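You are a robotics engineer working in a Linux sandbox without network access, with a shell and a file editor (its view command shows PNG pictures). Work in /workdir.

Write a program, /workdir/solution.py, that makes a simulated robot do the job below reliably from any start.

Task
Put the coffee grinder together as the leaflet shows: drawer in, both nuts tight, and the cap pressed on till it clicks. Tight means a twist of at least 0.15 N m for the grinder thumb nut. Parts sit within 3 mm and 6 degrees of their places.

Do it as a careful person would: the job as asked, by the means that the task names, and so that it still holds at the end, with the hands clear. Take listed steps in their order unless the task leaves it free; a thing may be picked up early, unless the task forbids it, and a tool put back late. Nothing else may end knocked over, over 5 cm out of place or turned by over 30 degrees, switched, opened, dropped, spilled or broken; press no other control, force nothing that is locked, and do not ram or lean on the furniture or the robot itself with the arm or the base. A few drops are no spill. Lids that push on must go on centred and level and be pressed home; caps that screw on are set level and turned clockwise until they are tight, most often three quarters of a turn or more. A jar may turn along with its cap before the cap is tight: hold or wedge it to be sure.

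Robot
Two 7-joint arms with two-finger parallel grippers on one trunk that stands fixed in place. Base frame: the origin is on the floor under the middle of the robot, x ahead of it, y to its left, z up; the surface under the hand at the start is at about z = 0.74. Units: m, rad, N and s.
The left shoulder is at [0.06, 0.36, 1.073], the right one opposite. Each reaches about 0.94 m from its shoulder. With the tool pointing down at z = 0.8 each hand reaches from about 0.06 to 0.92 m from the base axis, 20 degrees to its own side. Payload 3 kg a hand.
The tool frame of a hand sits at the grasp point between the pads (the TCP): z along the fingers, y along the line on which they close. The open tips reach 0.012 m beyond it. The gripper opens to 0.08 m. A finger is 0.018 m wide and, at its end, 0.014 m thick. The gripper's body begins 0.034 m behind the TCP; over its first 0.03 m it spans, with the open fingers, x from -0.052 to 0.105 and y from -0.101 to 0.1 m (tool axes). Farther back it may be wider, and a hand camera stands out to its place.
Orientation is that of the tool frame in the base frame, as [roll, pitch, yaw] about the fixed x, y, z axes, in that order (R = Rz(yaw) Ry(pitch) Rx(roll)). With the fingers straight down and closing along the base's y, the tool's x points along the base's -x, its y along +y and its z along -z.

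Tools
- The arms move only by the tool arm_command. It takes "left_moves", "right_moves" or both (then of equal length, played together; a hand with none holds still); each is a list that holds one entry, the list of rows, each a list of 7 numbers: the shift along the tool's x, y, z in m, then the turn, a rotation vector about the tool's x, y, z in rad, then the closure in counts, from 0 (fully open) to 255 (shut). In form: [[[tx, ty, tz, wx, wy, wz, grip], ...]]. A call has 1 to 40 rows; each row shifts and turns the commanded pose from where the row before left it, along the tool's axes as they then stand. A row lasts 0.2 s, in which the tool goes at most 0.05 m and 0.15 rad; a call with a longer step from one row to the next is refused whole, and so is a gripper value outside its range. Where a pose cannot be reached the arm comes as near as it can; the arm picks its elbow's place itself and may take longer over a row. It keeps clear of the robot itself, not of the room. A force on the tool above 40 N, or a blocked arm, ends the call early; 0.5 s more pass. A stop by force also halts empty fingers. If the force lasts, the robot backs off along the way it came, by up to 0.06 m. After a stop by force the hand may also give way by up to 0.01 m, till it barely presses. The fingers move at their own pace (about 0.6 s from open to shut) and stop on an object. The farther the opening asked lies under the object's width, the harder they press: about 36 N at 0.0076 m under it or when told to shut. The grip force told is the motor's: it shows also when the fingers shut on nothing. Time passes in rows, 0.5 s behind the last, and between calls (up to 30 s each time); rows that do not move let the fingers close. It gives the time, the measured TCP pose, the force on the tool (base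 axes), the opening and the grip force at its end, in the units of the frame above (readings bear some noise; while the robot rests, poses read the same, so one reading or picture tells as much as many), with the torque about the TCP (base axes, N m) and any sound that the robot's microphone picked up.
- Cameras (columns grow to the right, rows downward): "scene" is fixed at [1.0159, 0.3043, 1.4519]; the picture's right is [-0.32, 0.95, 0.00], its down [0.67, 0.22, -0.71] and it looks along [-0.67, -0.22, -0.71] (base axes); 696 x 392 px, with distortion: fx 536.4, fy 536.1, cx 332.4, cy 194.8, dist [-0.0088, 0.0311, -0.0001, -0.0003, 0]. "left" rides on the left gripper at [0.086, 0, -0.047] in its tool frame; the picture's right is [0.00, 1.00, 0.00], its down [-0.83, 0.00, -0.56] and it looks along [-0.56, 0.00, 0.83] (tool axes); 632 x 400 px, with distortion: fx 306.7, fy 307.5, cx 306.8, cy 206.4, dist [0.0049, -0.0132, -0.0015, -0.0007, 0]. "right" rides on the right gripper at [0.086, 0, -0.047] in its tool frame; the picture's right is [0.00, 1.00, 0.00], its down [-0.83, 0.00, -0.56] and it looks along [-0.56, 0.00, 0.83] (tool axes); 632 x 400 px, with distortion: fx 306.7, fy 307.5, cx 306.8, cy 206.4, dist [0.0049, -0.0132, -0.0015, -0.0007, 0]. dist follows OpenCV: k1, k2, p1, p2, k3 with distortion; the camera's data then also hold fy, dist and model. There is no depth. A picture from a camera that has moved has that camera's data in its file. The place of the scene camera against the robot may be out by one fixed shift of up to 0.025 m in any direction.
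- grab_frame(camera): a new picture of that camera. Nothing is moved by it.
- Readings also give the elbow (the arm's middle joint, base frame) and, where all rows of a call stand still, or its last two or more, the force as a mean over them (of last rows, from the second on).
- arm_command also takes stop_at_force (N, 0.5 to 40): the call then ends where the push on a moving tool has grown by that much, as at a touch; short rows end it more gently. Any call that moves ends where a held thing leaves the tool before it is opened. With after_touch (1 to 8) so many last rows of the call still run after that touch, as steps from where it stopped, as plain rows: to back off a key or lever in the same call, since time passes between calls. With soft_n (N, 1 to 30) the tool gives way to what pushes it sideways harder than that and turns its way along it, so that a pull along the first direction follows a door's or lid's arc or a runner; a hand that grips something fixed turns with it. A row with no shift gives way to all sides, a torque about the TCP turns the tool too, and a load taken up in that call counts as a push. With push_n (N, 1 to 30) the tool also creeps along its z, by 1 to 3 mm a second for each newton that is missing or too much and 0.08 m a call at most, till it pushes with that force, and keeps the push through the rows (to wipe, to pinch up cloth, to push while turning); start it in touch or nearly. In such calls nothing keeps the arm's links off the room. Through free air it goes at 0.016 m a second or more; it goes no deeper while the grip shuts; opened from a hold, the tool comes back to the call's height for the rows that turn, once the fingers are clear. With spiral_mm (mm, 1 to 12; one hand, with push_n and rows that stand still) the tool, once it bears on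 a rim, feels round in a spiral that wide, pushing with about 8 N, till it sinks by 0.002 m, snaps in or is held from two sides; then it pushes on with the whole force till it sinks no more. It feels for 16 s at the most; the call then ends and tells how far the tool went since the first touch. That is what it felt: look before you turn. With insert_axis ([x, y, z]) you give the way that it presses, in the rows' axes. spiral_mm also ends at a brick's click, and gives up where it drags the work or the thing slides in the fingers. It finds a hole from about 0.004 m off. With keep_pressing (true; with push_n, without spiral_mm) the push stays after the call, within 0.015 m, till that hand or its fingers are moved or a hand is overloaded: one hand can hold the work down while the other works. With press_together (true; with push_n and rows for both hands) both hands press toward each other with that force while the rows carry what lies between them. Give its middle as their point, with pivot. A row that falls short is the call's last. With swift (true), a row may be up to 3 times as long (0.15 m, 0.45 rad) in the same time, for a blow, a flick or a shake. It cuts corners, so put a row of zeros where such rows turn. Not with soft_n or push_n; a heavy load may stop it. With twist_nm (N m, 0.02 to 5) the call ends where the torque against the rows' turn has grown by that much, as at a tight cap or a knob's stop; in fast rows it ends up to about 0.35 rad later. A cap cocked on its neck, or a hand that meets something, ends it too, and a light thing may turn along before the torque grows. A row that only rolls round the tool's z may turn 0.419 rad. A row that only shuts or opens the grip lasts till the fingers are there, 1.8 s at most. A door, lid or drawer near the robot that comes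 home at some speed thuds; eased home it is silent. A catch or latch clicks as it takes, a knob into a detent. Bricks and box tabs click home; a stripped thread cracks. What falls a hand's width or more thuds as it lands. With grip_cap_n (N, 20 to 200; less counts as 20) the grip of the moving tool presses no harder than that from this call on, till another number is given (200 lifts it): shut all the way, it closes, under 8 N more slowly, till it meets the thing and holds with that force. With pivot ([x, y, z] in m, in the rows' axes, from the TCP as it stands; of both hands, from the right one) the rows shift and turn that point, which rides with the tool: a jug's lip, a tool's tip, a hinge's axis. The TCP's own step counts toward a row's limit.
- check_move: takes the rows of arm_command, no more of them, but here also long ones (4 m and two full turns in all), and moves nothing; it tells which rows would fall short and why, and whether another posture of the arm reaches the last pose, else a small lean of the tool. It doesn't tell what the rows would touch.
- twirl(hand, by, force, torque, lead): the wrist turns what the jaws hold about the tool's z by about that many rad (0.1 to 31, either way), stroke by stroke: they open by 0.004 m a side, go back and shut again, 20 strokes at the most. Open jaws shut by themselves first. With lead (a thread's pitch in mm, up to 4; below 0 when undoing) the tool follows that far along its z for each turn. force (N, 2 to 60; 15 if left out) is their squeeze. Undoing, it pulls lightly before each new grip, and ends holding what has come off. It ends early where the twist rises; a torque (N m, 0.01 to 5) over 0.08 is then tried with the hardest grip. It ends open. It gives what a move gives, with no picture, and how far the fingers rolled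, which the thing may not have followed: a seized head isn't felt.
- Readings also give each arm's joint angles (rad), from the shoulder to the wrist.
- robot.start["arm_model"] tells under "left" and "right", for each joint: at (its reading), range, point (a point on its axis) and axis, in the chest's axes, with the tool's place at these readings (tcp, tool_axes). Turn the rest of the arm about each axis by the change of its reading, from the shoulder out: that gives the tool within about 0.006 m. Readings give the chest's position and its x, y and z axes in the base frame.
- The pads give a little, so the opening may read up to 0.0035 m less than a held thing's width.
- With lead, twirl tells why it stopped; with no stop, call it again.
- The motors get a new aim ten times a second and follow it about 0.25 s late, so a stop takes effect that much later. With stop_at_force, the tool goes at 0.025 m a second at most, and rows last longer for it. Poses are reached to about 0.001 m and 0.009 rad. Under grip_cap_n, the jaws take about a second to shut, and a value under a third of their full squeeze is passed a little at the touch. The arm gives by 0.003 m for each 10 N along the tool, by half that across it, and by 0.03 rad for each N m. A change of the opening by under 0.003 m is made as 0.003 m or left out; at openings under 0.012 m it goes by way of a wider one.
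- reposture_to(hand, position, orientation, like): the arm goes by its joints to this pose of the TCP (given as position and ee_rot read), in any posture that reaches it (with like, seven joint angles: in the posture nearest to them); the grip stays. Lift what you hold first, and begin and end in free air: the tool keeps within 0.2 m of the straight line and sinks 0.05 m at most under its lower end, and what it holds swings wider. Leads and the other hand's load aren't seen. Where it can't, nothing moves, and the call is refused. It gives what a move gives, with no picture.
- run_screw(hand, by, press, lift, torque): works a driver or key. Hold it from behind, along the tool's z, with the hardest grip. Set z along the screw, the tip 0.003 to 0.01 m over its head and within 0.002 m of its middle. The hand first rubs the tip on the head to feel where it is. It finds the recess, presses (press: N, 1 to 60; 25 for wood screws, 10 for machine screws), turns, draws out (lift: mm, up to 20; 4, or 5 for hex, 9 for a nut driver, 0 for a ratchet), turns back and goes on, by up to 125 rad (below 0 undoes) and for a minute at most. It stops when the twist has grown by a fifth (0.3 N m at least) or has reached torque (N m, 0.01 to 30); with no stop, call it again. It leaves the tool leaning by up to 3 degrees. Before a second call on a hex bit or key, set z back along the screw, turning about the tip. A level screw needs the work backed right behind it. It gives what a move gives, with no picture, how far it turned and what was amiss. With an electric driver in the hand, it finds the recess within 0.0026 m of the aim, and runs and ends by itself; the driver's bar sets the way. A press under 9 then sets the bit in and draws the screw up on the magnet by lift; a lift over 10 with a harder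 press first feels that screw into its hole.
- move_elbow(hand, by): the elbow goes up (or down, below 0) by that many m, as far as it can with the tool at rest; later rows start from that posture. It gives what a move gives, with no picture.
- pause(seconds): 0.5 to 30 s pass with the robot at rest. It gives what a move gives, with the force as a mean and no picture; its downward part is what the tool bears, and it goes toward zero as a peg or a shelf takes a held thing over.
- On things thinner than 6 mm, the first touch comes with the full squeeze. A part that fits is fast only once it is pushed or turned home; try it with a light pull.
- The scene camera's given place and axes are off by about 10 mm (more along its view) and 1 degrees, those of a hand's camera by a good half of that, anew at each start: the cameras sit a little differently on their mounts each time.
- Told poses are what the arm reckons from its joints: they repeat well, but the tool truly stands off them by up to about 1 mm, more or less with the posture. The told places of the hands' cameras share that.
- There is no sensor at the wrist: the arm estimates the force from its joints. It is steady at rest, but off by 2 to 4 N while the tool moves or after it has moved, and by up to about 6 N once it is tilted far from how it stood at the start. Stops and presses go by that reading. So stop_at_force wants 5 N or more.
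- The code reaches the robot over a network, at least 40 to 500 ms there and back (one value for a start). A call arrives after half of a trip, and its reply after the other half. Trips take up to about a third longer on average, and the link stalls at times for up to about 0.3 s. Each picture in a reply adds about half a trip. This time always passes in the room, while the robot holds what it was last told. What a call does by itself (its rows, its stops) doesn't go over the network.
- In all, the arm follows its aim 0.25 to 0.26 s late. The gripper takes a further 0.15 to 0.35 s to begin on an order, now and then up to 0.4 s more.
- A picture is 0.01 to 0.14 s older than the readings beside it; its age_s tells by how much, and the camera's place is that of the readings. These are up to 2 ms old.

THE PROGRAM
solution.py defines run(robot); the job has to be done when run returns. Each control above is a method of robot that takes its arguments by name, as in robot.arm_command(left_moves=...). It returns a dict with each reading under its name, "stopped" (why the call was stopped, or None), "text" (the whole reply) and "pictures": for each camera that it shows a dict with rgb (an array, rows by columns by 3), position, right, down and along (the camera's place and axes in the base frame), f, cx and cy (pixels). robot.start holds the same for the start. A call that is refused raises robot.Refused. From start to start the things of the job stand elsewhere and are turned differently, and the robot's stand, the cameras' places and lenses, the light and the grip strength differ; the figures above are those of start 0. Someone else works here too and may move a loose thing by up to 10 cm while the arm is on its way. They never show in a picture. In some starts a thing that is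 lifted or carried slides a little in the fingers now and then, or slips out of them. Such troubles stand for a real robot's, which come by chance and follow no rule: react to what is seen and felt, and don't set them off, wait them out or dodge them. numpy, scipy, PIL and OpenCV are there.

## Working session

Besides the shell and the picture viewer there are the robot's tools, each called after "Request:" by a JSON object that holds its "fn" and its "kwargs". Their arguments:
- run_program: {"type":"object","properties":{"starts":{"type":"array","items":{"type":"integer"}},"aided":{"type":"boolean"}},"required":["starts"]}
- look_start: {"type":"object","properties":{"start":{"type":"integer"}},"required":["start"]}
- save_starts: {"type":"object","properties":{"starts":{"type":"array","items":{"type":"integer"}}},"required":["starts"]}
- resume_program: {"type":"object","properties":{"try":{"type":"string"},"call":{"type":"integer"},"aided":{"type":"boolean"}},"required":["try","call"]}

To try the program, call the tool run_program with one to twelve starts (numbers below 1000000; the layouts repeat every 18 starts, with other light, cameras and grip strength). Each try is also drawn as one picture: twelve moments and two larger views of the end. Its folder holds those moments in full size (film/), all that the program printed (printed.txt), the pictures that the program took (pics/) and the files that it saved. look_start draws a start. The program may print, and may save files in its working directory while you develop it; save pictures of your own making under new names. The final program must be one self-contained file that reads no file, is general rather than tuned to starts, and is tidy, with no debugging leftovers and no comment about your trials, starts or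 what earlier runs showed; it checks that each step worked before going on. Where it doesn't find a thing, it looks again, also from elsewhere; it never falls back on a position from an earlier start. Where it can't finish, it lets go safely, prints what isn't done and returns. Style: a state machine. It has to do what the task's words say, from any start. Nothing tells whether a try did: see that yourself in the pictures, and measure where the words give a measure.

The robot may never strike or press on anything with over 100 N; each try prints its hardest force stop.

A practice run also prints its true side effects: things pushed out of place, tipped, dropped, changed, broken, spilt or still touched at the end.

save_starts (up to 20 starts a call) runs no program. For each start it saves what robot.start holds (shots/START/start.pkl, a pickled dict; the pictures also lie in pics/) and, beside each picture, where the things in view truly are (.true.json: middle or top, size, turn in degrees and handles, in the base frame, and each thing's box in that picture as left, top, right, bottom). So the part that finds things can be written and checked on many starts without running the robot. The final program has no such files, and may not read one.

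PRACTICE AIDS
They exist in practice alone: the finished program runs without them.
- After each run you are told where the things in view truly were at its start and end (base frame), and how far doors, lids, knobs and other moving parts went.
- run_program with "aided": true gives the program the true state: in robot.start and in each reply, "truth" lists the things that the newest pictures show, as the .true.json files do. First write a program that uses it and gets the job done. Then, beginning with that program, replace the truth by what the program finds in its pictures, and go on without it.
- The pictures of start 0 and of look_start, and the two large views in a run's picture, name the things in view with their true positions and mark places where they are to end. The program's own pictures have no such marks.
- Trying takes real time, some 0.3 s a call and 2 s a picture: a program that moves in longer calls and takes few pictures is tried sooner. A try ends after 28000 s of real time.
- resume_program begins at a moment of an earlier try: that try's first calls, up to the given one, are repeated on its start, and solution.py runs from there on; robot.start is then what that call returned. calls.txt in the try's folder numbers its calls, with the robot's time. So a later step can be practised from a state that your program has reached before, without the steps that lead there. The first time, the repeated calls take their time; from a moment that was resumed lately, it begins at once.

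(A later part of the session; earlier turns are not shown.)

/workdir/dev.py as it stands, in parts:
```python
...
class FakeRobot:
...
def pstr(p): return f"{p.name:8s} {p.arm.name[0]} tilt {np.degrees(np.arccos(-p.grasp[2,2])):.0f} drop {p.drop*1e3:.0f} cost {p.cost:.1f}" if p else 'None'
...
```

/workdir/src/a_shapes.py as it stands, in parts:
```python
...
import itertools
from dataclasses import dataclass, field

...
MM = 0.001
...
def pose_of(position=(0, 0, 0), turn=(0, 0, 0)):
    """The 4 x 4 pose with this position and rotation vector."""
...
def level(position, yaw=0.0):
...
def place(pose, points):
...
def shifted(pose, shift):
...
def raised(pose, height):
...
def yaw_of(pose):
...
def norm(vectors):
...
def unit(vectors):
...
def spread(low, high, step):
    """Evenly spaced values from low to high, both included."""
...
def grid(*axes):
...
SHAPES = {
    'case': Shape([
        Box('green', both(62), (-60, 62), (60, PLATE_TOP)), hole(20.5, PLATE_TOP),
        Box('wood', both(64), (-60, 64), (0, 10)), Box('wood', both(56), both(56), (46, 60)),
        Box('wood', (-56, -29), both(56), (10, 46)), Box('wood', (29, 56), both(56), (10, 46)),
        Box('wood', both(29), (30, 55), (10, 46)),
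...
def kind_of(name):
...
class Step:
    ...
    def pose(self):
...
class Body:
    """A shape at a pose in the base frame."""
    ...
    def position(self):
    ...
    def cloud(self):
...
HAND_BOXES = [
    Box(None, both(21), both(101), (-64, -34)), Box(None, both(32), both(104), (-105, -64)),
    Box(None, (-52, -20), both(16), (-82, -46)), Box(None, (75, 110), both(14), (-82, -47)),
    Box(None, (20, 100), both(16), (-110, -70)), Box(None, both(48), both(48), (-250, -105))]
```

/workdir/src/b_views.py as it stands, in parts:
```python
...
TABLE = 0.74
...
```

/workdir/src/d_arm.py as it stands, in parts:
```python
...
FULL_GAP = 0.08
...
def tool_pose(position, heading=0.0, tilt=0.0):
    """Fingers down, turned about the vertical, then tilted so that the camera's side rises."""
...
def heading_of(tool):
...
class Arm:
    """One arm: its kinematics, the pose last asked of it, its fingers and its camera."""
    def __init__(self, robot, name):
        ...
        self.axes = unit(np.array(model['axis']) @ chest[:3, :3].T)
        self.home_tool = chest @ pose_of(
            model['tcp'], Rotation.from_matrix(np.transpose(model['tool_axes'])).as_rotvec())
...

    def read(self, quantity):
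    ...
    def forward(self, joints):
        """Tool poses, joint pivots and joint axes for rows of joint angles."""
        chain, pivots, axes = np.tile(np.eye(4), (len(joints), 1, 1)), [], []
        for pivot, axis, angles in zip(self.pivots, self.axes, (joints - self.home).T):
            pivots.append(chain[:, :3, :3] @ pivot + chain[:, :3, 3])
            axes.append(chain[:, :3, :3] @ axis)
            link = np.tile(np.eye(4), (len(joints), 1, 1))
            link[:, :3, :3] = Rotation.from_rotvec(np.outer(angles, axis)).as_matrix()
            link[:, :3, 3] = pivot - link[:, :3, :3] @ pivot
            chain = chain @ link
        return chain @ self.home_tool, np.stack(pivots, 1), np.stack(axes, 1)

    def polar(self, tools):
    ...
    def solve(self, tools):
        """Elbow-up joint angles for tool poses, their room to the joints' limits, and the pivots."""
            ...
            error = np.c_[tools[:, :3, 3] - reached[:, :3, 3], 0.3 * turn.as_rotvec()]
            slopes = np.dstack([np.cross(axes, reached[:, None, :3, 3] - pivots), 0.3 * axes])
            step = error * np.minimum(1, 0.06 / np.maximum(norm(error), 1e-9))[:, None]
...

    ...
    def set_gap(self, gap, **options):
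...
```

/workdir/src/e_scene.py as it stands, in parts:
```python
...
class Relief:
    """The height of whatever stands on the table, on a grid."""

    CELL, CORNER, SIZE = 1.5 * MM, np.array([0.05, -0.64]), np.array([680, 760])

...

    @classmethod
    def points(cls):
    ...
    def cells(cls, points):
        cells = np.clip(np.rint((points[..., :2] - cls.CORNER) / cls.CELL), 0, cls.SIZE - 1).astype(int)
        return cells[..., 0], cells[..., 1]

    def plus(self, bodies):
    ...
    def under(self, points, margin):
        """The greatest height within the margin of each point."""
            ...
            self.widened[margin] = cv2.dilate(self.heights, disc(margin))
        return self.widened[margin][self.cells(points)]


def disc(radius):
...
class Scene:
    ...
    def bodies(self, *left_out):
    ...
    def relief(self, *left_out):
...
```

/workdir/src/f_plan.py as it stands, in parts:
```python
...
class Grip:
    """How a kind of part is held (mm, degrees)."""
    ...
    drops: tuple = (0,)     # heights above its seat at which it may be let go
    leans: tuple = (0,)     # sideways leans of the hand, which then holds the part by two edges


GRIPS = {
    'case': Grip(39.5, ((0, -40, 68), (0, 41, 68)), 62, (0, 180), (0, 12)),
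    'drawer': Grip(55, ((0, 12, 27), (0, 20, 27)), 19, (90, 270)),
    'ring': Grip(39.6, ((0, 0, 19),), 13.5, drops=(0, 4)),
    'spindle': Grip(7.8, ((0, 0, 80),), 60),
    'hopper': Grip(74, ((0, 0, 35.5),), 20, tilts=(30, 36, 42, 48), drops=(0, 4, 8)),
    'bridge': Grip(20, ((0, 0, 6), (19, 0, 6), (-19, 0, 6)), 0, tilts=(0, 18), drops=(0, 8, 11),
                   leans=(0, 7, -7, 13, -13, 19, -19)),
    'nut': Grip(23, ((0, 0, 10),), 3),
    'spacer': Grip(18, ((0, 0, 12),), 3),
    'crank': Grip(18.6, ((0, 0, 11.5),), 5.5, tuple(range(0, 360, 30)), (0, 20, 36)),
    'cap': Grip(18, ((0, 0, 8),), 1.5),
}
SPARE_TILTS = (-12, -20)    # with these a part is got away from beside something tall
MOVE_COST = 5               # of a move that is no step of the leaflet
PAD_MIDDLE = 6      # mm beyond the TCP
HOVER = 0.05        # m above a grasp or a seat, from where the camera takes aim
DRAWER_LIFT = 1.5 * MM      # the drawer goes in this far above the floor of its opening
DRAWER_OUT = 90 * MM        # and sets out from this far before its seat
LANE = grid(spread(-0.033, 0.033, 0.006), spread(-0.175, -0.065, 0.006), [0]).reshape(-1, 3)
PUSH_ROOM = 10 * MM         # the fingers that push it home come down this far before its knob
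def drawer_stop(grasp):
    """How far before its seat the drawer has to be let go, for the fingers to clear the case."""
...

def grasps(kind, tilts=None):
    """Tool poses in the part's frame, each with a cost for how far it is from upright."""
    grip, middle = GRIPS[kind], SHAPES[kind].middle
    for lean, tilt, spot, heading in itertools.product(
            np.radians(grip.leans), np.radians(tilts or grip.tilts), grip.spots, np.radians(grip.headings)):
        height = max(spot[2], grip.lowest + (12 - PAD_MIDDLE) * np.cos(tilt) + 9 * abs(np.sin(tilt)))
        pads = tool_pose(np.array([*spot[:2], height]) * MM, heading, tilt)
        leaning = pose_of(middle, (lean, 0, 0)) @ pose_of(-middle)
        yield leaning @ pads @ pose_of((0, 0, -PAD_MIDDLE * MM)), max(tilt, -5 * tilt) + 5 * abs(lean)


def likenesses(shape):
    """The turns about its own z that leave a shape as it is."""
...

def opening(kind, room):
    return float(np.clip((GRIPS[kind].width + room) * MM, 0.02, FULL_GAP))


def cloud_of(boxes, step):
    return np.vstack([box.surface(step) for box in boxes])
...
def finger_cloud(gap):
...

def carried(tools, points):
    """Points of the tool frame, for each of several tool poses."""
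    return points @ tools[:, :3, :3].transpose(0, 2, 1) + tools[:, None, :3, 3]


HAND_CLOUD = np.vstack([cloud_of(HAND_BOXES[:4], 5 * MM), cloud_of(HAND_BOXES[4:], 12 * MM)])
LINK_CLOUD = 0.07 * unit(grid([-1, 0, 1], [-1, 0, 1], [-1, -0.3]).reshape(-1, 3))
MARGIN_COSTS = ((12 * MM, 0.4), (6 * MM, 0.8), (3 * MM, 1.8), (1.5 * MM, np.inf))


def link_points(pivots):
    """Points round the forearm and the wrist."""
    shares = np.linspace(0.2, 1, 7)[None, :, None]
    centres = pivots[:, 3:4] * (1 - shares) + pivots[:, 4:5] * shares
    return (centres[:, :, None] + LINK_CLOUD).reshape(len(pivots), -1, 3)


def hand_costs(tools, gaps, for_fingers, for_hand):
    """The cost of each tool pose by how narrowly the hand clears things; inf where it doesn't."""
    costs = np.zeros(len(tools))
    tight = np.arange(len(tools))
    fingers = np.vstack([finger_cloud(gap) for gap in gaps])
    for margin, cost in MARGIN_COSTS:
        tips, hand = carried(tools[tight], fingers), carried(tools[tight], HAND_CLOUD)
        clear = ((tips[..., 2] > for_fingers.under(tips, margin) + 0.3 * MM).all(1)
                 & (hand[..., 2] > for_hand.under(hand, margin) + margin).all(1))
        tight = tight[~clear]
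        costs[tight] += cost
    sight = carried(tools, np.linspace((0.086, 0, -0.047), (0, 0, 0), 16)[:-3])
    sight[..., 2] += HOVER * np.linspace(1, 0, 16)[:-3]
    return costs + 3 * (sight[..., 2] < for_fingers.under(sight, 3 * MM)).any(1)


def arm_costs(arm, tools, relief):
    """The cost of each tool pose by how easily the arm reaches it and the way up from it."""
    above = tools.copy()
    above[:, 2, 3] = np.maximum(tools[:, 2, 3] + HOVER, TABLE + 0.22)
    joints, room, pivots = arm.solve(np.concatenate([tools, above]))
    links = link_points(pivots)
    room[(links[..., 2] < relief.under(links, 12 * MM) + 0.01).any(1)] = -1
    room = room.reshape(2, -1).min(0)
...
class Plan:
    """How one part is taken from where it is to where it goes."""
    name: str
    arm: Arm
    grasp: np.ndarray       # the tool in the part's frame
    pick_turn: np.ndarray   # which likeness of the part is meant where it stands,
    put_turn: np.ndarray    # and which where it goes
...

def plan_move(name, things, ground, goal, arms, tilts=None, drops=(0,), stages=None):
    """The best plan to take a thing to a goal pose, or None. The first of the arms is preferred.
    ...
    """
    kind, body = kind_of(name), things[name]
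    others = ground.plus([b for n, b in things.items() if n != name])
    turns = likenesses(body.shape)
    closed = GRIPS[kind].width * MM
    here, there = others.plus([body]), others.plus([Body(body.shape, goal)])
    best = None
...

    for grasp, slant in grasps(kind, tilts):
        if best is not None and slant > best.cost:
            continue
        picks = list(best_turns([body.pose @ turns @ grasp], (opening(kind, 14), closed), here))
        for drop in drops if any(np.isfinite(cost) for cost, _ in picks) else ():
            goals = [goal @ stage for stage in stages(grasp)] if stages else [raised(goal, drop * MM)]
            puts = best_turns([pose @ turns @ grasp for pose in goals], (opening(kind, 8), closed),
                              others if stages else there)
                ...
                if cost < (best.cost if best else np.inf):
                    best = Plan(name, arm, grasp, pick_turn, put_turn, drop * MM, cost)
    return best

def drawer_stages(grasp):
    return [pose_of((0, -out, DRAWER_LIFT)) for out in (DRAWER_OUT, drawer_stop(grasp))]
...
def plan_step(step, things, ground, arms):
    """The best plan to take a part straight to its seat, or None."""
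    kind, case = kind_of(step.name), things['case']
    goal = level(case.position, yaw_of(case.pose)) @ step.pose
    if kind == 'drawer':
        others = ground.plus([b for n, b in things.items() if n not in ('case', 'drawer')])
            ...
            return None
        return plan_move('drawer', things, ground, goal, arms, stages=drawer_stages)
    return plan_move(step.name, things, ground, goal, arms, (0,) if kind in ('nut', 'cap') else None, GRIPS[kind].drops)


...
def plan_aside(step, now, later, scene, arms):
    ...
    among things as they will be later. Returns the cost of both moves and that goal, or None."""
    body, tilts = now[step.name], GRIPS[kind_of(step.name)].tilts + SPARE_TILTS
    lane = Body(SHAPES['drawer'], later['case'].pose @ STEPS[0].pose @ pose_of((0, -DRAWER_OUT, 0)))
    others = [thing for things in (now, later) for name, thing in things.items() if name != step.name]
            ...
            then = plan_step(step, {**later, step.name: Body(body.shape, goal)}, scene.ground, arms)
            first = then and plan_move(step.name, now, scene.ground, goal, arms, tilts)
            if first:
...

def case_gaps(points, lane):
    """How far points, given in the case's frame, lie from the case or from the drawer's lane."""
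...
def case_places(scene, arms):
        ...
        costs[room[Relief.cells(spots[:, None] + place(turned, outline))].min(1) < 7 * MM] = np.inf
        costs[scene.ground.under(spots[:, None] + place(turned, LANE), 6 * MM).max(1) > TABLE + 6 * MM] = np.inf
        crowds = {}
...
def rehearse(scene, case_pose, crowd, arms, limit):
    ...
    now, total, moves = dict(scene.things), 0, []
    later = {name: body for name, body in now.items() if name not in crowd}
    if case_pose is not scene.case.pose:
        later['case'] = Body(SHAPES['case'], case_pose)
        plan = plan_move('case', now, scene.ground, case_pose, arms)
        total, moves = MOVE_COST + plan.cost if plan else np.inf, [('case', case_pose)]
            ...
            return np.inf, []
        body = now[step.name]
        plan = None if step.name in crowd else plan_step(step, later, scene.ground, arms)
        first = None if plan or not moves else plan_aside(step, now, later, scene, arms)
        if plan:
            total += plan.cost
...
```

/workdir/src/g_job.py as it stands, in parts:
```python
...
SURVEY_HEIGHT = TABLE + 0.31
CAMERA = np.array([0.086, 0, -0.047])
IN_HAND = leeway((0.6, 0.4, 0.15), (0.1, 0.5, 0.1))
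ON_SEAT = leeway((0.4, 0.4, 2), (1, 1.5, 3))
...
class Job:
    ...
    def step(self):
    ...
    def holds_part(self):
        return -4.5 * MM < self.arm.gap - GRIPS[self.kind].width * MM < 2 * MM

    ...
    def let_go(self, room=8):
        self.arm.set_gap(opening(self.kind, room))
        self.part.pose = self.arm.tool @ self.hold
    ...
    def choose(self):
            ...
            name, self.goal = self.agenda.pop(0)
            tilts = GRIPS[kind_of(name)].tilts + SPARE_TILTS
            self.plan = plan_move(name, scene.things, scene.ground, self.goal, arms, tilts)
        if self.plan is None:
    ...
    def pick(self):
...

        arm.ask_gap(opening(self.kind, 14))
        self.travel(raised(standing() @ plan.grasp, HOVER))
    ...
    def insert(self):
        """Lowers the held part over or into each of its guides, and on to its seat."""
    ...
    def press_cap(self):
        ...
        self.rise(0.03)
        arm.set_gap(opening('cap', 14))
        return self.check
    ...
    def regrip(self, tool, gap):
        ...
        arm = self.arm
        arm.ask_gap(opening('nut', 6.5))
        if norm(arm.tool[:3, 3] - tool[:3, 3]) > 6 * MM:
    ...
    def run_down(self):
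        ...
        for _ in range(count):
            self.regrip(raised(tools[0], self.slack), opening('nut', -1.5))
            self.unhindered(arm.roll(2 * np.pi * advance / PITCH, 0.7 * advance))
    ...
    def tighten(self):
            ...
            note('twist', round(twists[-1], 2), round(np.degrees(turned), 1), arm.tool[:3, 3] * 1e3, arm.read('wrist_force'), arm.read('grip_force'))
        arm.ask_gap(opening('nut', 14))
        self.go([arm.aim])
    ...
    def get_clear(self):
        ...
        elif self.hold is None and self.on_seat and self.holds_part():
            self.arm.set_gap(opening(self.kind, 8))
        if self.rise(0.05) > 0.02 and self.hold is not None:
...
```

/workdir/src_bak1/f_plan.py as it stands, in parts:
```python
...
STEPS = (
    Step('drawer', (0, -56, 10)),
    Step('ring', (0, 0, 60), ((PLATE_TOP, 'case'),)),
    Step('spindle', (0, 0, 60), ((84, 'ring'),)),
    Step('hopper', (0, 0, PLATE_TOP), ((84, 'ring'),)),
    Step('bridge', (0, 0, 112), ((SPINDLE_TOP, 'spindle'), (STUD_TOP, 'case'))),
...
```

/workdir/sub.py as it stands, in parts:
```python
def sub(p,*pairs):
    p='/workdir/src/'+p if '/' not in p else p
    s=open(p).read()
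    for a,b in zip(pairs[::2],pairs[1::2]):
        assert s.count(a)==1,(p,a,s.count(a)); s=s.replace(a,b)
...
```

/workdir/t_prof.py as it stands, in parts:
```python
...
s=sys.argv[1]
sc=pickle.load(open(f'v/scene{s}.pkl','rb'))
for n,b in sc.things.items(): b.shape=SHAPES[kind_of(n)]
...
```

```bash
cd /workdir; cat > /tmp/e1.py <<'E'
from sub import sub
sub('a_shapes.py','from dataclasses import dataclass, field','from dataclasses import dataclass, field, replace')
sub('d_arm.py','''        chain, pivots, axes = np.tile(np.eye(4), (len(joints), 1, 1)), [], []
        for pivot, axis, angles in zip(self.pivots, self.axes, (joints - self.home).T):
            pivots.append(chain[:, :3, :3] @ pivot + chain[:, :3, 3])
            axes.append(chain[:, :3, :3] @ axis)
            link = np.tile(np.eye(4), (len(joints), 1, 1))
            link[:, :3, :3] = Rotation.from_rotvec(np.outer(angles, axis)).as_matrix()
            link[:, :3, 3] = pivot - link[:, :3, :3] @ pivot
            chain = chain @ link
        return chain @ self.home_tool, np.stack(pivots, 1), np.stack(axes, 1)
''','''        angles = (joints - self.home).T[..., None, None]
        twists = self.twists[:, None]
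        links = np.eye(4) + np.sin(angles) * twists + (1 - np.cos(angles)) * (twists @ twists)
        chain = np.stack(list(itertools.accumulate(links, np.matmul)), 1)
        pivots = (chain[..., :3, :3] @ self.pivots[..., None])[..., 0] + chain[..., :3, 3]
        axes = (chain[..., :3, :3] @ self.axes[..., None])[..., 0]
        return chain[:, -1] @ self.home_tool, pivots, axes
''','''        self.home_tool = chest''','''        self.twists = np.zeros((7, 4, 4))
        self.twists[:, :3, :3] = np.cross(np.eye(3), self.axes[:, None])
        self.twists[:, :3, 3] = np.cross(self.pivots, self.axes)
        self.home_tool = chest''','''            slopes = np.dstack(''','''            if norm(error).max() < 0.5 * MM:
                break
            slopes = np.dstack(''')
sub('f_plan.py','''    leans: tuple = (0,)     # sideways leans of the hand, which then holds the part by two edges

''','''    leans: tuple = (0,)     # sideways leans of the hand, which then holds the part by two edges

    def opening(self, room):
        return float(np.clip((self.width + room) * MM, 0.02, FULL_GAP))

    def grasps(self, middle):
        """Tool poses in the part's frame, each with a cost for how far it is from upright."""
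        angles = map(np.radians, (self.leans, self.tilts, self.headings))
        for lean, tilt, heading, (x, y, z) in itertools.product(*angles, self.spots):
            tips = (12 - PAD_MIDDLE) * np.cos(tilt) + 9 * abs(np.sin(tilt))
            pads = tool_pose(np.array([x, y, max(z, self.lowest + tips)]) * MM, heading, tilt)
            leaning = pose_of(middle, (lean, 0, 0)) @ pose_of(-middle)
            grasp = leaning @ pads @ pose_of((0, 0, -PAD_MIDDLE * MM))
            yield grasp, max(tilt, -5 * tilt) + 5 * abs(lean)

''','''SPARE_TILTS = (-12, -20)    # with these a part is got away from beside something tall
''','''# For moves on the table there are further grips, to get a part away from beside something tall.
TABLE_GRIPS = {kind: [replace(grip, tilts=grip.tilts + (-12, -20), drops=(0,))]
               for kind, grip in GRIPS.items()}
TABLE_GRIPS['drawer'].append(Grip(7.6, ((0, -3.8, 34),), 28, (0, 180), (0,)))
''','''def grasps(kind, tilts=None):
    """Tool poses in the part's frame, each with a cost for how far it is from upright."""
    grip, middle = GRIPS[kind], SHAPES[kind].middle
    for lean, tilt, spot, heading in itertools.product(
            np.radians(grip.leans), np.radians(tilts or grip.tilts), grip.spots, np.radians(grip.headings)):
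        height = max(spot[2], grip.lowest + (12 - PAD_MIDDLE) * np.cos(tilt) + 9 * abs(np.sin(tilt)))
        pads = tool_pose(np.array([*spot[:2], height]) * MM, heading, tilt)
        leaning = pose_of(middle, (lean, 0, 0)) @ pose_of(-middle)
        yield leaning @ pads @ pose_of((0, 0, -PAD_MIDDLE * MM)), max(tilt, -5 * tilt) + 5 * abs(lean)


''','','''def opening(kind, room):
    return float(np.clip((GRIPS[kind].width + room) * MM, 0.02, FULL_GAP))


''','','''    arm: Arm
''','''    arm: Arm
    grip: Grip
''','''def plan_move(name, things, ground, goal, arms, tilts=None, drops=(0,), stages=None):''',
'''def plan_move(name, things, ground, goal, arms, grip, stages=None):''',
'''    kind, body = kind_of(name), things[name]
''','''    body = things[name]
''','''    closed = GRIPS[kind].width * MM
''','''    closed = grip.width * MM
''','in grasps(kind, tilts):','in grip.grasps(body.shape.middle):','(opening(kind, 14), closed)','(grip.opening(14), closed)','(opening(kind, 8), closed)','(grip.opening(8), closed)',
'for drop in drops if','for drop in grip.drops if','Plan(name, arm, grasp,','Plan(name, arm, grip, grasp,',
'''def drawer_stages(grasp):''','''def plan_table_move(name, things, ground, goal, arms):
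    """A plan to stand a thing elsewhere on the table, with the first grip that serves, or None."""
    plans = (plan_move(name, things, ground, goal, arms, g) for g in TABLE_GRIPS[kind_of(name)])
    return next(filter(None, plans), None)


def drawer_stages(grasp):''',
'''        return plan_move('drawer', things, ground, goal, arms, stages=drawer_stages)
    return plan_move(step.name, things, ground, goal, arms, (0,) if kind in ('nut', 'cap') else None, GRIPS[kind].drops)
''','''        return plan_move('drawer', things, ground, goal, arms, grip, drawer_stages)
    if kind in ('nut', 'cap'):      # these are turned or pressed along the tool's axis
        grip = replace(grip, tilts=(0,))
    return plan_move(step.name, things, ground, goal, arms, grip)
''','''    kind, case = kind_of(step.name), things['case']
''','''    kind, case = kind_of(step.name), things['case']
    grip = GRIPS[kind]
''','''    body, tilts = now[step.name], GRIPS[kind_of(step.name)].tilts + SPARE_TILTS
''','''    body = now[step.name]
    if not plan_table_move(step.name, now, scene.ground, body.pose, arms):
        return None
''','plan_move(step.name, now, scene.ground, goal, arms, tilts)','plan_table_move(step.name, now, scene.ground, goal, arms)',
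"plan = plan_move('case', now,","plan = plan_table_move('case', now,")
sub('g_job.py','self.arm.gap - GRIPS[self.kind].width * MM','self.arm.gap - self.plan.grip.width * MM','self.arm.set_gap(opening(self.kind, room))','self.arm.set_gap(self.plan.grip.opening(room))',
'''            tilts = GRIPS[kind_of(name)].tilts + SPARE_TILTS
            self.plan = plan_move(name, scene.things, scene.ground, self.goal, arms, tilts)''','''            self.plan = plan_table_move(name, scene.things, scene.ground, self.goal, arms)''',
'opening(self.kind, 14)','plan.grip.opening(14)',"opening('cap', 14)","GRIPS['cap'].opening(14)","opening('nut', 6.5)","GRIPS['nut'].opening(6.5)","opening('nut', -1.5)","GRIPS['nut'].opening(-1.5)","opening('nut', 14)","GRIPS['nut'].opening(14)",'set_gap(opening(self.kind, 8))','set_gap(self.plan.grip.opening(8))')
E
python3 - <<'E'
import sys; sys.path.insert(0,'/workdir')
from dev import *
a=Arm(FakeRobot(0),'left'); rng=np.random.default_rng(0); q=rng.normal(size=(5,7)); pickle.dump((q,a.forward(q)),open('/tmp/fk.pkl','wb'))
E
PYTHONPATH=. python3 /tmp/e1.py; python3 - <<'E'
import sys; sys.path.insert(0,'/workdir')
from dev import *
a=Arm(FakeRobot(0),'left'); q,r=pickle.load(open('/tmp/fk.pkl','rb')); print([abs(x-y).max() for x,y in zip(r,a.forward(q))])
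E
OMP_NUM_THREADS=1 python3 t_prof.py 3 150 | cut -c1-170 | head -60
```

```text
[np.float64(1.1102230246251565e-15), np.float64(8.881784197001252e-16), np.float64(7.771561172376096e-16)]
   none drawer inf 0
place [ 600. -111.] -7 ([], inf, []) 0
   none drawer inf 4
place [ 590. -100.] 98 ([], inf, []) 4
   none drawer inf 20
place [ 590. -100.] -172 ([], inf, []) 20
   none drawer inf 24
place [ 554. -100.] 53 ([], inf, []) 24
   none drawer inf 40
place [ 614. -100.] -127 ([], inf, []) 40
   none drawer inf 56
place [ 554. -100.] 143 ([], inf, []) 56
   none drawer 10.981739525503833 59
   none nut 2 73.94420682752792 62
   none crank 85.32119284793075 70
place [ 554. -136.] -157 ([], np.float64(86.54159671283713), ['drawer', 'crank', 'case']) 70
   none drawer 11.115431019583738 74
   none nut 2 74.55600378455941 77
place [ 554. -136.] 98 ([], np.float64(81.83606677139572), ['drawer', 'case']) 77
   none drawer 10.787093721028285 81
   none nut 2 72.32776319303484 84
place [ 650. -136.] -112 ([], np.float64(79.94887660150869), ['drawer', 'case']) 85
   none drawer inf 88
place [ 650. -100.] -52 ([], inf, []) 88
   none drawer 10.792614720457628 90
   none nut 2 72.19443060568109 93
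   none crank 80.11836251891941 99
place [ 590. -100.] -82 (['crank'], inf, []) 99
   none drawer inf 107
place [578. -16.] 8 (['drawer'], inf, []) 107
   none drawer inf 114
place [602. -64.] 23 (['drawer'], inf, []) 114
   none drawer inf 123
place [578.  44.] -7 (['drawer'], inf, []) 123
   none drawer inf 132
place [578.  -4.] 53 (['drawer'], inf, []) 132
   none drawer inf 140
place [578. -40.] -157 (['drawer'], inf, []) 140
   none drawer inf 148
place [566. -28.] 113 (['drawer'], inf, []) 148
   none drawer inf 148
place [566.  44.] 98 (['drawer'], inf, []) 148
         99208734 function calls (99208689 primitive calls) in 149.999 seconds

   Ordered by: cumulative time
   List reduced from 257 to 18 due to restriction <18>

   ncalls  tottime  percall  cumtime  percall filename:lineno(function)
       19    0.009    0.000  297.389   15.652 SRC:1450(rehearse)
       35    0.343    0.010  136.865    3.910 SRC:1382(plan_aside)
      765    0.056    0.000  133.790    0.175 SRC:1360(plan_step)
      681    0.223    0.000  121.644    0.179 SRC:1302(plan_move)
    38166    0.414    0.000  117.279    0.003 SRC:1314(best_turns)
    20288    0.797    0.000   91.871    0.005 SRC:1278(arm_costs)
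    20288   16.100    0.001   88.592    0.004 SRC:864(solve)
    14006    0.064    0.000   57.688    0.004 {built-in method builtins.sum}
    15872    2.443    0.000   47.460    0.003 SRC:1262(hand_costs)
   163866    4.203    0.000   39.855    0.000 SRC:1008(under)
    26026    0.090    0.000   34.789    0.001 SRC:1315(<genexpr>)
      642    0.057    0.000   23.019    0.036 SRC:1348(plan_push)
```

```bash
cd /workdir; cat > t_q.py <<'E'
from dev import *
import dev
s=sys.argv[1]
sc=pickle.load(open(f'v/scene{s}.pkl','rb'))
for n,b in sc.things.items(): b.shape=SHAPES[kind_of(n)]
R=FakeRobot(int(s)); arms=[Arm(R,'left'),Arm(R,'right')]
print(len(HAND_CLOUD),len(finger_cloud(.03)), 'leaflet',sc.leaflet.position,np.degrees(np.arccos(sc.leaflet.pose[2,2])))
for n,b in sc.things.items():
    if n in('block','rest'): continue
    p=plan_table_move(n,sc.things,sc.ground,b.pose,arms)
    print(n,(b.position[:2]*1e3).round(),round(np.degrees(yaw_of(b.pose))),pstr(p))
n=sys.argv[2]; b=sc.things[n]; others=sc.relief(n); here=sc.relief()
for tilt in (-8,0,4,8,12,15,20,25,30):
    g=replace(GRIPS[kind_of(n)],tilts=(tilt,)); gr=next(g.grasps(b.shape.middle))[0]; tools=b.pose@likenesses(b.shape)@gr
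    hc=hand_costs(tools,(g.opening(14),g.width*MM),others,here); ok=np.isfinite(hc)
    print(tilt,np.degrees(heading_of(tools[ok])).round(),hc[ok],[arm_costs(a,tools[ok],others) for a in arms] if ok.any() else '')
E
OMP_NUM_THREADS=1 python3 t_q.py 3 'nut 2'
```

```text
4740 960 leaflet [ 0.61 -0.24  0.74] 30.01267627118135
case [ 600. -111.] -7 case     l tilt 0 drop 0 cost 0.1
hopper [784.  28.] 0 hopper   l tilt 30 drop 0 cost 0.6
drawer [570.  24.] -77 drawer   l tilt 0 drop 0 cost 0.0
bridge [ 415. -194.] 16 bridge   l tilt 22 drop 0 cost 2.4
spindle [ 769. -168.] -2 spindle  r tilt 0 drop 0 cost 0.8
crank [ 443. -131.] 80 crank    l tilt 20 drop 0 cost 0.8
ring [429.  95.] -10 ring     l tilt 0 drop 0 cost 0.2
cap [700. -29.] 0 cap      l tilt 15 drop 0 cost 1.6
spacer [383. -55.] 20 spacer   l tilt 0 drop 0 cost 0.0
nut 1 [415.  17.] -3 nut 1    l tilt 0 drop 0 cost 0.0
nut 2 [ 606. -212.] 8 None
-8 [] [] 
0 [] [] 
4 [] [] 
8 [] [] 
12 [] [] 
15 [] [] 
20 [] [] 
25 [] [] 
30 [] [] 
```

```bash
cd /workdir; cat > /tmp/e2.py <<'E'
from sub import sub
import re
sub('e_scene.py','''        cells = np.clip(np.rint((points[..., :2] - cls.CORNER) / cls.CELL), 0, cls.SIZE - 1).astype(int)
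        return cells[..., 0], cells[..., 1]
''','''        return tuple(((points[..., i] - corner) / cls.CELL + 0.5).astype(np.int32).clip(0, size - 1)
                     for i, (corner, size) in enumerate(zip(cls.CORNER, cls.SIZE)))
''','''        return self.widened[margin][self.cells(points)]
''','''        rows, columns = self.cells(points)
        return self.widened[margin].take(rows * self.SIZE[1] + columns)
''','''1.5 * MM, np.array([0.05, -0.64]), np.array([680, 760])''','''1.5 * MM, (0.05, -0.64), (680, 760)''')
s=open('src/f_plan.py').read()
a=s.index('def carried('); b=s.index('def case_gaps(')
new='''def carried(tools, points):
    """Points of the tool frame, for each of several tool poses."""
    columns = np.c_[points, np.ones(len(points))].T.astype(np.float32)
    return (tools[:, :3].astype(np.float32) @ columns).transpose(0, 2, 1)


HAND_CLOUD = np.vstack([cloud_of(HAND_BOXES[:4], 5 * MM), cloud_of(HAND_BOXES[4:], 12 * MM)])
LINK_CLOUD = 0.07 * unit(grid([-1, 0, 1], [-1, 0, 1], [-1, -0.3]).reshape(-1, 3))
MARGIN_COSTS = ((12 * MM, 0.4), (6 * MM, 0.8), (3 * MM, 1.8), (1.5 * MM, np.inf))


def link_points(pivots):
    """Points round the forearm and the wrist."""
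    shares = np.linspace(0.2, 1, 7)[None, :, None]
    centres = pivots[:, 3:4] * (1 - shares) + pivots[:, 4:5] * shares
    return (centres[:, :, None] + LINK_CLOUD).reshape(len(pivots), -1, 3)


def hand_costs(tools, gaps, for_fingers, for_hand):
    """The cost of each tool pose by how narrowly the hand clears things; inf where it doesn't."""
    fingers = np.vstack([finger_cloud(gap) for gap in gaps])

    def clear(tools, margin, thinning=1):
        tips, hand = carried(tools, fingers[::thinning]), carried(tools, HAND_CLOUD[::thinning])
        return ((tips[..., 2] > for_fingers.under(tips, margin) + 0.3 * MM).all(1)
                & (hand[..., 2] > for_hand.under(hand, margin) + margin).all(1))

    costs = np.where(clear(tools, 1.5 * MM, 13), 0, np.inf)
    tight = np.flatnonzero(costs == 0)
    for margin, cost in MARGIN_COSTS:
        tight = tight[~clear(tools[tight], margin)]
        costs[tight] += cost
    sight = carried(tools, np.linspace(CAMERA, (0, 0, 0), 16)[:-3])
    sight[..., 2] += HOVER * np.linspace(1, 0, 16)[:-3]
    return costs + 3 * (sight[..., 2] < for_fingers.under(sight, 3 * MM)).any(1)


def arm_costs(arm, tools, relief):
    """The cost of each tool pose by how easily the arm reaches it and the way up from it."""
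    above = tools.copy()
    above[:, 2, 3] = np.maximum(tools[:, 2, 3] + HOVER, TABLE + 0.22)
    joints, room, pivots = arm.solve(np.concatenate([tools, above]))
    links = link_points(pivots)
    room[(links[..., 2] < relief.under(links, 12 * MM) + 0.01).any(1)] = -1
    room = room.reshape(2, -1).min(0)
    costs = 3 * np.maximum(0.55 - room, 0) + 0.04 * abs(joints[:len(tools), 6] + 0.8)
    return np.where(room > 0.12, costs, np.inf)


def stance_costs(tools, gaps, arms, relief, for_hand=None):
    """The costs of an array of tool poses, for each arm. The first of the arms is preferred."""
    flat = tools.reshape(-1, 4, 4)
    costs = np.tile(hand_costs(flat, gaps, relief, for_hand or relief), (len(arms), 1))
    clear = np.isfinite(costs[0])
    for rank, arm in enumerate(arms if clear.any() else ()):
        costs[rank, clear] += arm_costs(arm, flat[clear], relief) + 0.4 * rank
    return costs.reshape(len(arms), *tools.shape[:-2])


@dataclass
class Plan:
    """How one part is taken from where it is to where it goes."""
    name: str
    arm: Arm
    grip: Grip
    grasp: np.ndarray       # the tool in the part's frame
    pick_turn: np.ndarray   # which likeness of the part is meant where it stands,
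    put_turn: np.ndarray    # and which where it goes
    drop: float
    cost: float


class Handling:
    """The ways to handle one thing with one grip, among the other things."""

    def __init__(self, name, things, ground, arms, grip):
        self.name, self.arms, self.grip = name, arms, grip
        self.body = things[name]
        self.others = ground.plus([body for other, body in things.items() if other != name])
        self.turns = likenesses(self.body.shape)
        self.grasps, self.slants = map(np.array, zip(*grip.grasps(self.body.shape.middle)))

    def costs(self, poses, room, for_hand=None):
        """The costs of holding it at these poses: by arm, pose, grasp and likeness."""
        tools = np.reshape(poses, (-1, 1, 1, 4, 4)) @ self.turns @ self.grasps[:, None]
        gaps = self.grip.opening(room), self.grip.width * MM
        return stance_costs(tools, gaps, self.arms, self.others, for_hand) + self.slants[:, None] / 2

    def picks(self, poses=None):
        return self.costs(self.body.pose if poses is None else poses, 14)

    def puts(self, goal):
        """The costs of letting it go at the goal: by arm, drop, grasp and likeness."""
        drops = np.array(self.grip.drops)
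        poses = [raised(goal, drop * MM) for drop in drops]
        there = self.others.plus([Body(self.body.shape, goal)])
        return self.costs(poses, 8, there) + 0.08 * drops[:, None, None]

    def slides(self, seat):
        """The costs of sliding it, a drawer, toward its seat and pushing it home."""
        ways = [[seat @ pose_of((0, -out, DRAWER_LIFT)) @ grasp
                 for out in (DRAWER_OUT, drawer_stop(grasp))] for grasp in self.grasps]
        gaps = self.grip.opening(8), self.grip.width * MM
        costs = stance_costs(np.array(ways), gaps, self.arms, self.others).mean(2) + self.slants / 2
        blocked = (self.others.under(place(seat, LANE), 6 * MM).max() > TABLE + 6 * MM
                   or np.isinf(plan_push(seat, 0.045, self.others, self.arms)[0]))
        return costs[:, None, :, None] + (np.inf if blocked else 0)

    def plan(self, puts):
        """The best plan to take it from where it is to one of these puts, or None."""
        picks = self.picks()
        costs = picks.min(3) + puts.min(3)
        arm, drop, grasp = np.unravel_index(costs.argmin(), costs.shape)
        if np.isinf(costs.min()):
            return None
        turns = self.turns[[picks[arm, 0, grasp].argmin(), puts[arm, drop, grasp].argmin()]]
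        return Plan(self.name, self.arms[arm], self.grip, self.grasps[grasp], *turns,
                    self.grip.drops[drop] * MM, costs.min())


def plan_push(seat, out, relief, arms):
    """How shut fingers push the drawer in from so far out: the cost, the arm and the tool's pose
    in the drawer's frame."""
    pushes = np.array([tool_pose((0, -0.036, 0.022), *np.radians(angles))
                       for angles in ((90, 0), (270, 0), (270, 15), (270, 30), (90, -15))])
    stages = np.array([seat @ pose_of((0, y, 0)) @ pushes for y in (-out - PUSH_ROOM, 0)])
    costs = stance_costs(stages, (0,), arms, relief).mean(1)
    which, push = np.unravel_index(costs.argmin(), costs.shape)
    return costs.min(), arms[which], pushes[push]


def seating(step, things, ground, arms):
    """The handling of a step's part, and the costs of its puts at its seat."""
    kind, case = kind_of(step.name), things['case']
    seat = level(case.position, yaw_of(case.pose)) @ step.pose
    grip = GRIPS[kind]
    if kind in ('nut', 'cap'):      # these are turned or pressed along the tool's axis
        grip = replace(grip, tilts=(0,))
    handling = Handling(step.name, things, ground, arms, grip)
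    return handling, handling.slides(seat) if kind == 'drawer' else handling.puts(seat)


def plan_step(step, things, ground, arms):
    """The best plan to take a part straight to its seat, or None."""
    handling, puts = seating(step, things, ground, arms)
    return handling.plan(puts) if np.isfinite(puts.min()) else None


def table_handlings(name, things, ground, arms):
    return [Handling(name, things, ground, arms, grip) for grip in TABLE_GRIPS[kind_of(name)]]


def plan_table_move(name, things, ground, goal, arms):
    """A plan to stand a thing elsewhere on the table, with the first grip that serves, or None."""
    plans = (way.plan(way.puts(goal)) for way in table_handlings(name, things, ground, arms))
    return next(filter(None, plans), None)


def room_on_table(scene, bodies):
    """On the relief's grid, the distance to the table's edge, its clutter or one of the bodies."""
    free = scene.ground.plus(bodies).heights < TABLE + MM
    free &= cv2.erode(scene.table, disc(6 * MM)) > 0
    return cv2.distanceTransform(free.astype(np.uint8), cv2.DIST_L2, 5) * Relief.CELL


def free_places(shape, room, arms):
    """Poses at which a shape has room on the table, spot by spot, the most promising first."""
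    spots = Relief.points()[::8, ::8][room[::8, ::8] > 0.02]
    centred = np.array([level((0, 0, 0), yaw) @ pose_of(-shape.middle * [1, 1, 0])
                        for yaw in np.arange(0, shape.period - 0.01, np.pi / 6)] or [np.eye(4)])
    outlines = carried(centred, shape.cloud[::1 + len(shape.cloud) // 150])
    gaps = room[Relief.cells(spots[:, None, None] + outlines)].min(2)
    far = np.sort([norm(spots[:, :2] - arm.shoulder[:2]) for arm in arms], 0)
    costs = 30 * np.maximum(0.06 - gaps.max(1), 0) + far[1] + 10 * np.maximum(far[0] - 0.68, 0)
    costs[(gaps.max(1) < 0.012) | (far[0] > 0.8)] = np.inf
    while np.isfinite(costs.min(initial=np.inf)):
        best = costs.argmin()
        yield np.array([shifted(pose, spots[best]) for pose in centred[gaps[best] >= 0.012]])
        costs[norm(spots - spots[best]) < 0.04] = np.inf


def plan_aside(step, now, later, scene, arms):
    """Where to stand a part, from among things as they are now, so that it can go to its seat
    among things as they will be later. Returns the cost of both moves and that goal, or None."""
    then, puts = seating(step, later, scene.ground, arms)
    firsts = [(way, way.picks().min(3)) for way in table_handlings(step.name, now, scene.ground, arms)]
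    firsts = [(way, picks) for way, picks in firsts if np.isfinite(picks.min())]
    if not firsts or np.isinf(puts.min()):
        return None
    others = [body for things in (now, later) for name, body in things.items() if name != step.name]
    if not scene.fitted:
        lane = later['case'].pose @ STEPS[0].pose @ pose_of((0, -DRAWER_OUT, 0))
        others.append(Body(SHAPES['drawer'], lane))
    found = []
    for poses in itertools.islice(free_places(then.body.shape, room_on_table(scene, others), arms), 40):
        costs = (then.picks(poses).min(3) + puts.min((1, 3))[:, None]).min((0, 2))
        poses, costs = poses[np.isfinite(costs)], costs[np.isfinite(costs)]
        if len(poses):
            costs += np.min([(picks + way.picks(poses).min(3)).min((0, 2)) for way, picks in firsts], 0)
            found += [(MOVE_COST + costs.min(), poses[costs.argmin()])] * int(np.isfinite(costs.min()))
        if len(found) == 4:
            break
    return min(found, key=lambda item: item[0], default=None)


'''
s=s[:a]+new+s[b:]
s=s.replace("LANE = grid(spread(-0.033, 0.033, 0.006), spread(-0.175, -0.065, 0.006), [0]).reshape(-1, 3)","LANE = grid(spread(-0.033, 0.033, 0.006), spread(-0.119, -0.015, 0.006), [0]).reshape(-1, 3)")
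s=s.replace("place(turned, LANE)","place(turned @ STEPS[0].pose, LANE)")
s=s.replace("PAD_MIDDLE = 6 ","CAMERA = np.array([0.086, 0, -0.047])\nPAD_MIDDLE = 6 ")
s=s.replace('''        later = {name: body for name, body in now.items() if name not in crowd}''','XX')
open('src/f_plan.py','w').write(s)
sub('g_job.py','CAMERA = np.array([0.086, 0, -0.047])\n','')
sub('f_plan.py','''        plan = None if step.name in crowd else plan_step(step, later, scene.ground, arms)
''','''        later[step.name] = body
        plan = None if step.name in crowd else plan_step(step, later, scene.ground, arms)
''')
E
PYTHONPATH=. python3 /tmp/e2.py; grep -n "SIZE\|CORNER" src/*.py; OMP_NUM_THREADS=1 python3 t_prof.py 3 150 | cut -c1-170 | head -90
```

```text
src/e_scene.py:29:    CELL, CORNER, SIZE = 1.5 * MM, (0.05, -0.64), (680, 760)
src/e_scene.py:37:        return grid(*[c + cls.CELL * np.arange(n) for c, n in zip(cls.CORNER, cls.SIZE)], [TABLE])[:, :, 0]
src/e_scene.py:42:                     for i, (corner, size) in enumerate(zip(cls.CORNER, cls.SIZE)))
src/e_scene.py:56:        return self.widened[margin].take(rows * self.SIZE[1] + columns)
   none drawer inf 0
place [ 600. -111.] -7 ([], inf, []) 0
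   none drawer inf 1
place [ 590. -100.] 98 ([], inf, []) 1
   none drawer 10.77671981058187 1
   none nut 2 71.33991235573598 2
place [ 590. -100.] -172 ([], np.float64(77.0085473600781), ['drawer', 'case']) 2
   none drawer inf 3
place [ 554. -100.] 53 ([], inf, []) 3
   none drawer 10.784183314510182 3
   none nut 2 71.8927250063324 4
   none cap 81.5156785948746 5
place [ 614. -100.] -127 ([], np.float64(81.5156785948746), ['drawer', 'cap', 'case']) 5
   none drawer 10.798419157117978 5
   none nut 2 73.86540448750915 6
place [ 554. -100.] 143 ([], inf, []) 6
   none drawer 10.977238452617764 7
   none nut 2 73.95017742239423 8
   none crank 81.84148476285785 9
place [ 554. -136.] -157 ([], inf, []) 9
   none drawer 11.115442773619169 9
   none nut 2 74.55601436131116 10
place [ 554. -136.] 98 ([], inf, []) 10
   none drawer 10.78507975324801 11
   none nut 2 72.32591941898858 12
place [ 650. -136.] -112 ([], np.float64(79.95085233599286), ['drawer', 'case']) 12
   none drawer inf 12
place [ 650. -100.] -52 ([], inf, []) 12
   none drawer 10.791448478230487 13
   none nut 2 72.19326428975096 14
place [ 590. -100.] -82 (['crank'], inf, []) 14
   none drawer 13.945378702302012 14
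   none cap 35.57267758259718 16
place [578. -16.] 8 (['drawer'], np.float64(35.57267758259718), ['drawer', 'cap', 'case']) 16
   none drawer 13.453861219625477 16
   none nut 2 73.69962882186779 17
place [602. -64.] 23 (['drawer'], inf, []) 17
   none drawer 13.916177050844897 17
place [578.  44.] -7 (['drawer'], np.float64(29.84839756644638), ['drawer', 'case']) 18
   none drawer 13.877183785817525 19
place [578.  -4.] 53 (['drawer'], np.float64(32.371141232052864), ['drawer', 'case']) 20
         3340259 function calls (3340221 primitive calls) in 19.799 seconds

   Ordered by: cumulative time
   List reduced from 270 to 18 due to restriction <18>

   ncalls  tottime  percall  cumtime  percall filename:lineno(function)
        1    0.000    0.000   19.799   19.799 SRC:1524(plan_workplace)
       15    0.065    0.004   19.311    1.287 SRC:1492(rehearse)
      460    0.036    0.000   17.273    0.038 SRC:1296(stance_costs)
      404    0.016    0.000   16.371    0.041 SRC:1329(costs)
      101    0.001    0.000   11.661    0.115 SRC:1389(plan_step)
      138    0.010    0.000    9.368    0.068 SRC:1378(seating)
      460    0.104    0.000    9.008    0.020 SRC:1265(hand_costs)
     2300    0.517    0.000    8.677    0.004 SRC:1269(clear)
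      123    0.004    0.000    8.287    0.067 SRC:1338(puts)
      808    0.060    0.000    8.209    0.010 SRC:1284(arm_costs)
      281    0.001    0.000    8.168    0.029 SRC:1335(picks)
      808    1.877    0.002    7.722    0.010 SRC:864(solve)
       37    0.005    0.000    6.871    0.186 SRC:1428(plan_aside)
     5921    0.264    0.000    6.771    0.001 SRC:1008(under)
      111    0.006    0.000    3.964    0.036 SRC:1355(plan)
     1321    3.141    0.002    3.141    0.002 {dilate}
    10002    2.470    0.000    2.737    0.000 SRC:847(forward)
     8904    0.047    0.000    2.308    0.000 SRC:996(cells)


{'case': ([600.0, -111.0], -7), 'hopper': ([784.0, 28.0], 0), 'drawer': ([570.0, 24.0], -77), 'bridge': ([415.0, -194.0], 16), 'block': ([769.0, -168.0], -1), 'spindle': 
```

```bash
cd /workdir; export OMP_NUM_THREADS=1; (timeout 550 python3 t_plan.py v/a.png 0 1 2 3 4 5 6 7 > /tmp/p1.txt 2>&1 &  timeout 550 python3 t_plan.py v/b.png 8 9 10 11 12 13 14 15 > /tmp/p2.txt 2>&1; wait); cat /tmp/p1.txt /tmp/p2.txt
```

```text
0 best 21.2 at 1/2 [('case', [510, -52])] dra:l=0.6 rin:l=0.5 spi:l=0.0 hop:l36=5.2 bri:l18=3.3 nut:l=1.0 nut:l=0.9 spa:l30=1.7 cra:l=1.3 cap:l=1.6 2 s
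1 best 31.0 at 2/16 [('cap', [482, 152]), ('case', [566, -40])] dra:l=2.2 rin:l=1.2 spi:l=0.3 hop:l36=5.5 bri:l18=6.1 nut:l=0.8 nut:l=0.8 spa:l=1.2 cra:l=1.3 cap:None 25 s
2 best 25.5 at 0/7 [] dra:None rin:r=1.2 spi:l=0.0 hop:l36=5.2 bri:l18=6.5 nut:l=1.0 nut:l=0.5 spa:l42=2.0 cra:l20=1.7 cap:l=1.8 13 s
3 best 29.8 at 13/15 [('drawer', [770, -89]), ('case', [578, 44])] dra:None rin:l=0.5 spi:r=0.8 hop:l36=5.3 bri:l18=3.3 nut:l=0.5 nut:r=1.8 spa:l=1.2 cra:l=1.3 cap:l=1.3 19 s
4 best 18.2 at 0/1 [] dra:l=0.6 rin:l=0.4 spi:l=0.0 hop:l36=5.2 bri:l18=5.4 nut:l=0.8 nut:l=0.9 spa:l30=1.7 cra:l=1.3 cap:l=1.8 2 s
5 best 23.1 at 2/3 [('case', [506, -111])] dra:l=0.6 rin:l=1.1 spi:l=0.0 hop:l36=5.5 bri:l18=5.0 nut:l=0.4 nut:r=1.3 spa:l=1.2 cra:l=1.5 cap:l=1.2 3 s
6 best 36.0 at 23/25 [('ring', [530, -136]), ('nut 2', [446, 44]), ('case', [338, -40])] dra:l=2.1 rin:None spi:l15=0.3 hop:r36=6.3 bri:l18=3.8 nut:l=1.0 nut:None spa:l=1.2 cra:l=1.3 cap:l=1.2 37 s
7 best 26.2 at 1/9 [('case', [482, -99])] dra:l=1.6 rin:l=1.1 spi:l=0.2 hop:l36=5.2 bri:l18=3.2 nut:l=0.8 nut:l=3.5 spa:l15=1.5 cra:l=1.3 cap:l=1.4 11 s
8 best 27.5 at 2/11 [('case', [506, 8])] dra:l=1.9 rin:r=1.2 spi:l=0.0 hop:l36=5.2 bri:l=7.2 nut:l=0.4 nut:l=1.1 spa:l15=2.2 cra:l36=1.9 cap:l=1.2 15 s
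9 best 29.0 at 7/13 [('nut 1', [398, -40]), ('case', [590, -16])] dra:l=0.7 rin:l=1.0 spi:l15=0.3 hop:l42=6.0 bri:l18=3.9 nut:None nut:r=2.5 spa:l=1.2 cra:l20=1.6 cap:l=1.2 30 s
10 best 26.1 at 5/8 [('drawer', [350, -74]), ('case', [518, -4])] dra:None rin:l=0.4 spi:l15=0.5 hop:r36=6.0 bri:l18=2.7 nut:l=0.5 nut:l=0.8 spa:l=1.3 cra:l=1.3 cap:l=1.2 10 s
11 best 19.4 at 3/4 [('case', [554, -23])] dra:l=0.6 rin:l=0.4 spi:l15=0.3 hop:l36=5.3 bri:l18=2.6 nut:l=0.4 nut:l=0.5 spa:l=1.2 cra:l20=1.6 cap:l=1.2 2 s
12 best 22.2 at 1/2 [('case', [542, -4])] dra:l=2.2 rin:r=1.2 spi:l15=0.3 hop:l36=5.2 bri:l18=2.2 nut:l=0.9 nut:l=0.4 spa:l=1.2 cra:l=1.5 cap:l=1.8 2 s
13 best 14.2 at 0/1 [] dra:l=1.1 rin:l=0.4 spi:l30=0.6 hop:l36=5.2 bri:l18=2.3 nut:l=0.4 nut:l=0.4 spa:l=1.2 cra:l=1.4 cap:l=1.2 1 s
14 best 22.1 at 3/4 [('case', [698, 128])] dra:l=0.7 rin:l=0.6 spi:l=0.0 hop:r36=6.0 bri:l18=2.3 nut:l=1.1 nut:l=0.4 spa:l42=2.3 cra:l36=1.9 cap:l=1.7 5 s
15 best 20.7 at 0/1 [] dra:None rin:r=1.2 spi:l15=0.3 hop:l36=5.2 bri:l=2.6 nut:l=0.4 nut:r=1.2 spa:l=1.4 cra:l=1.4 cap:l=1.3 2 s
```

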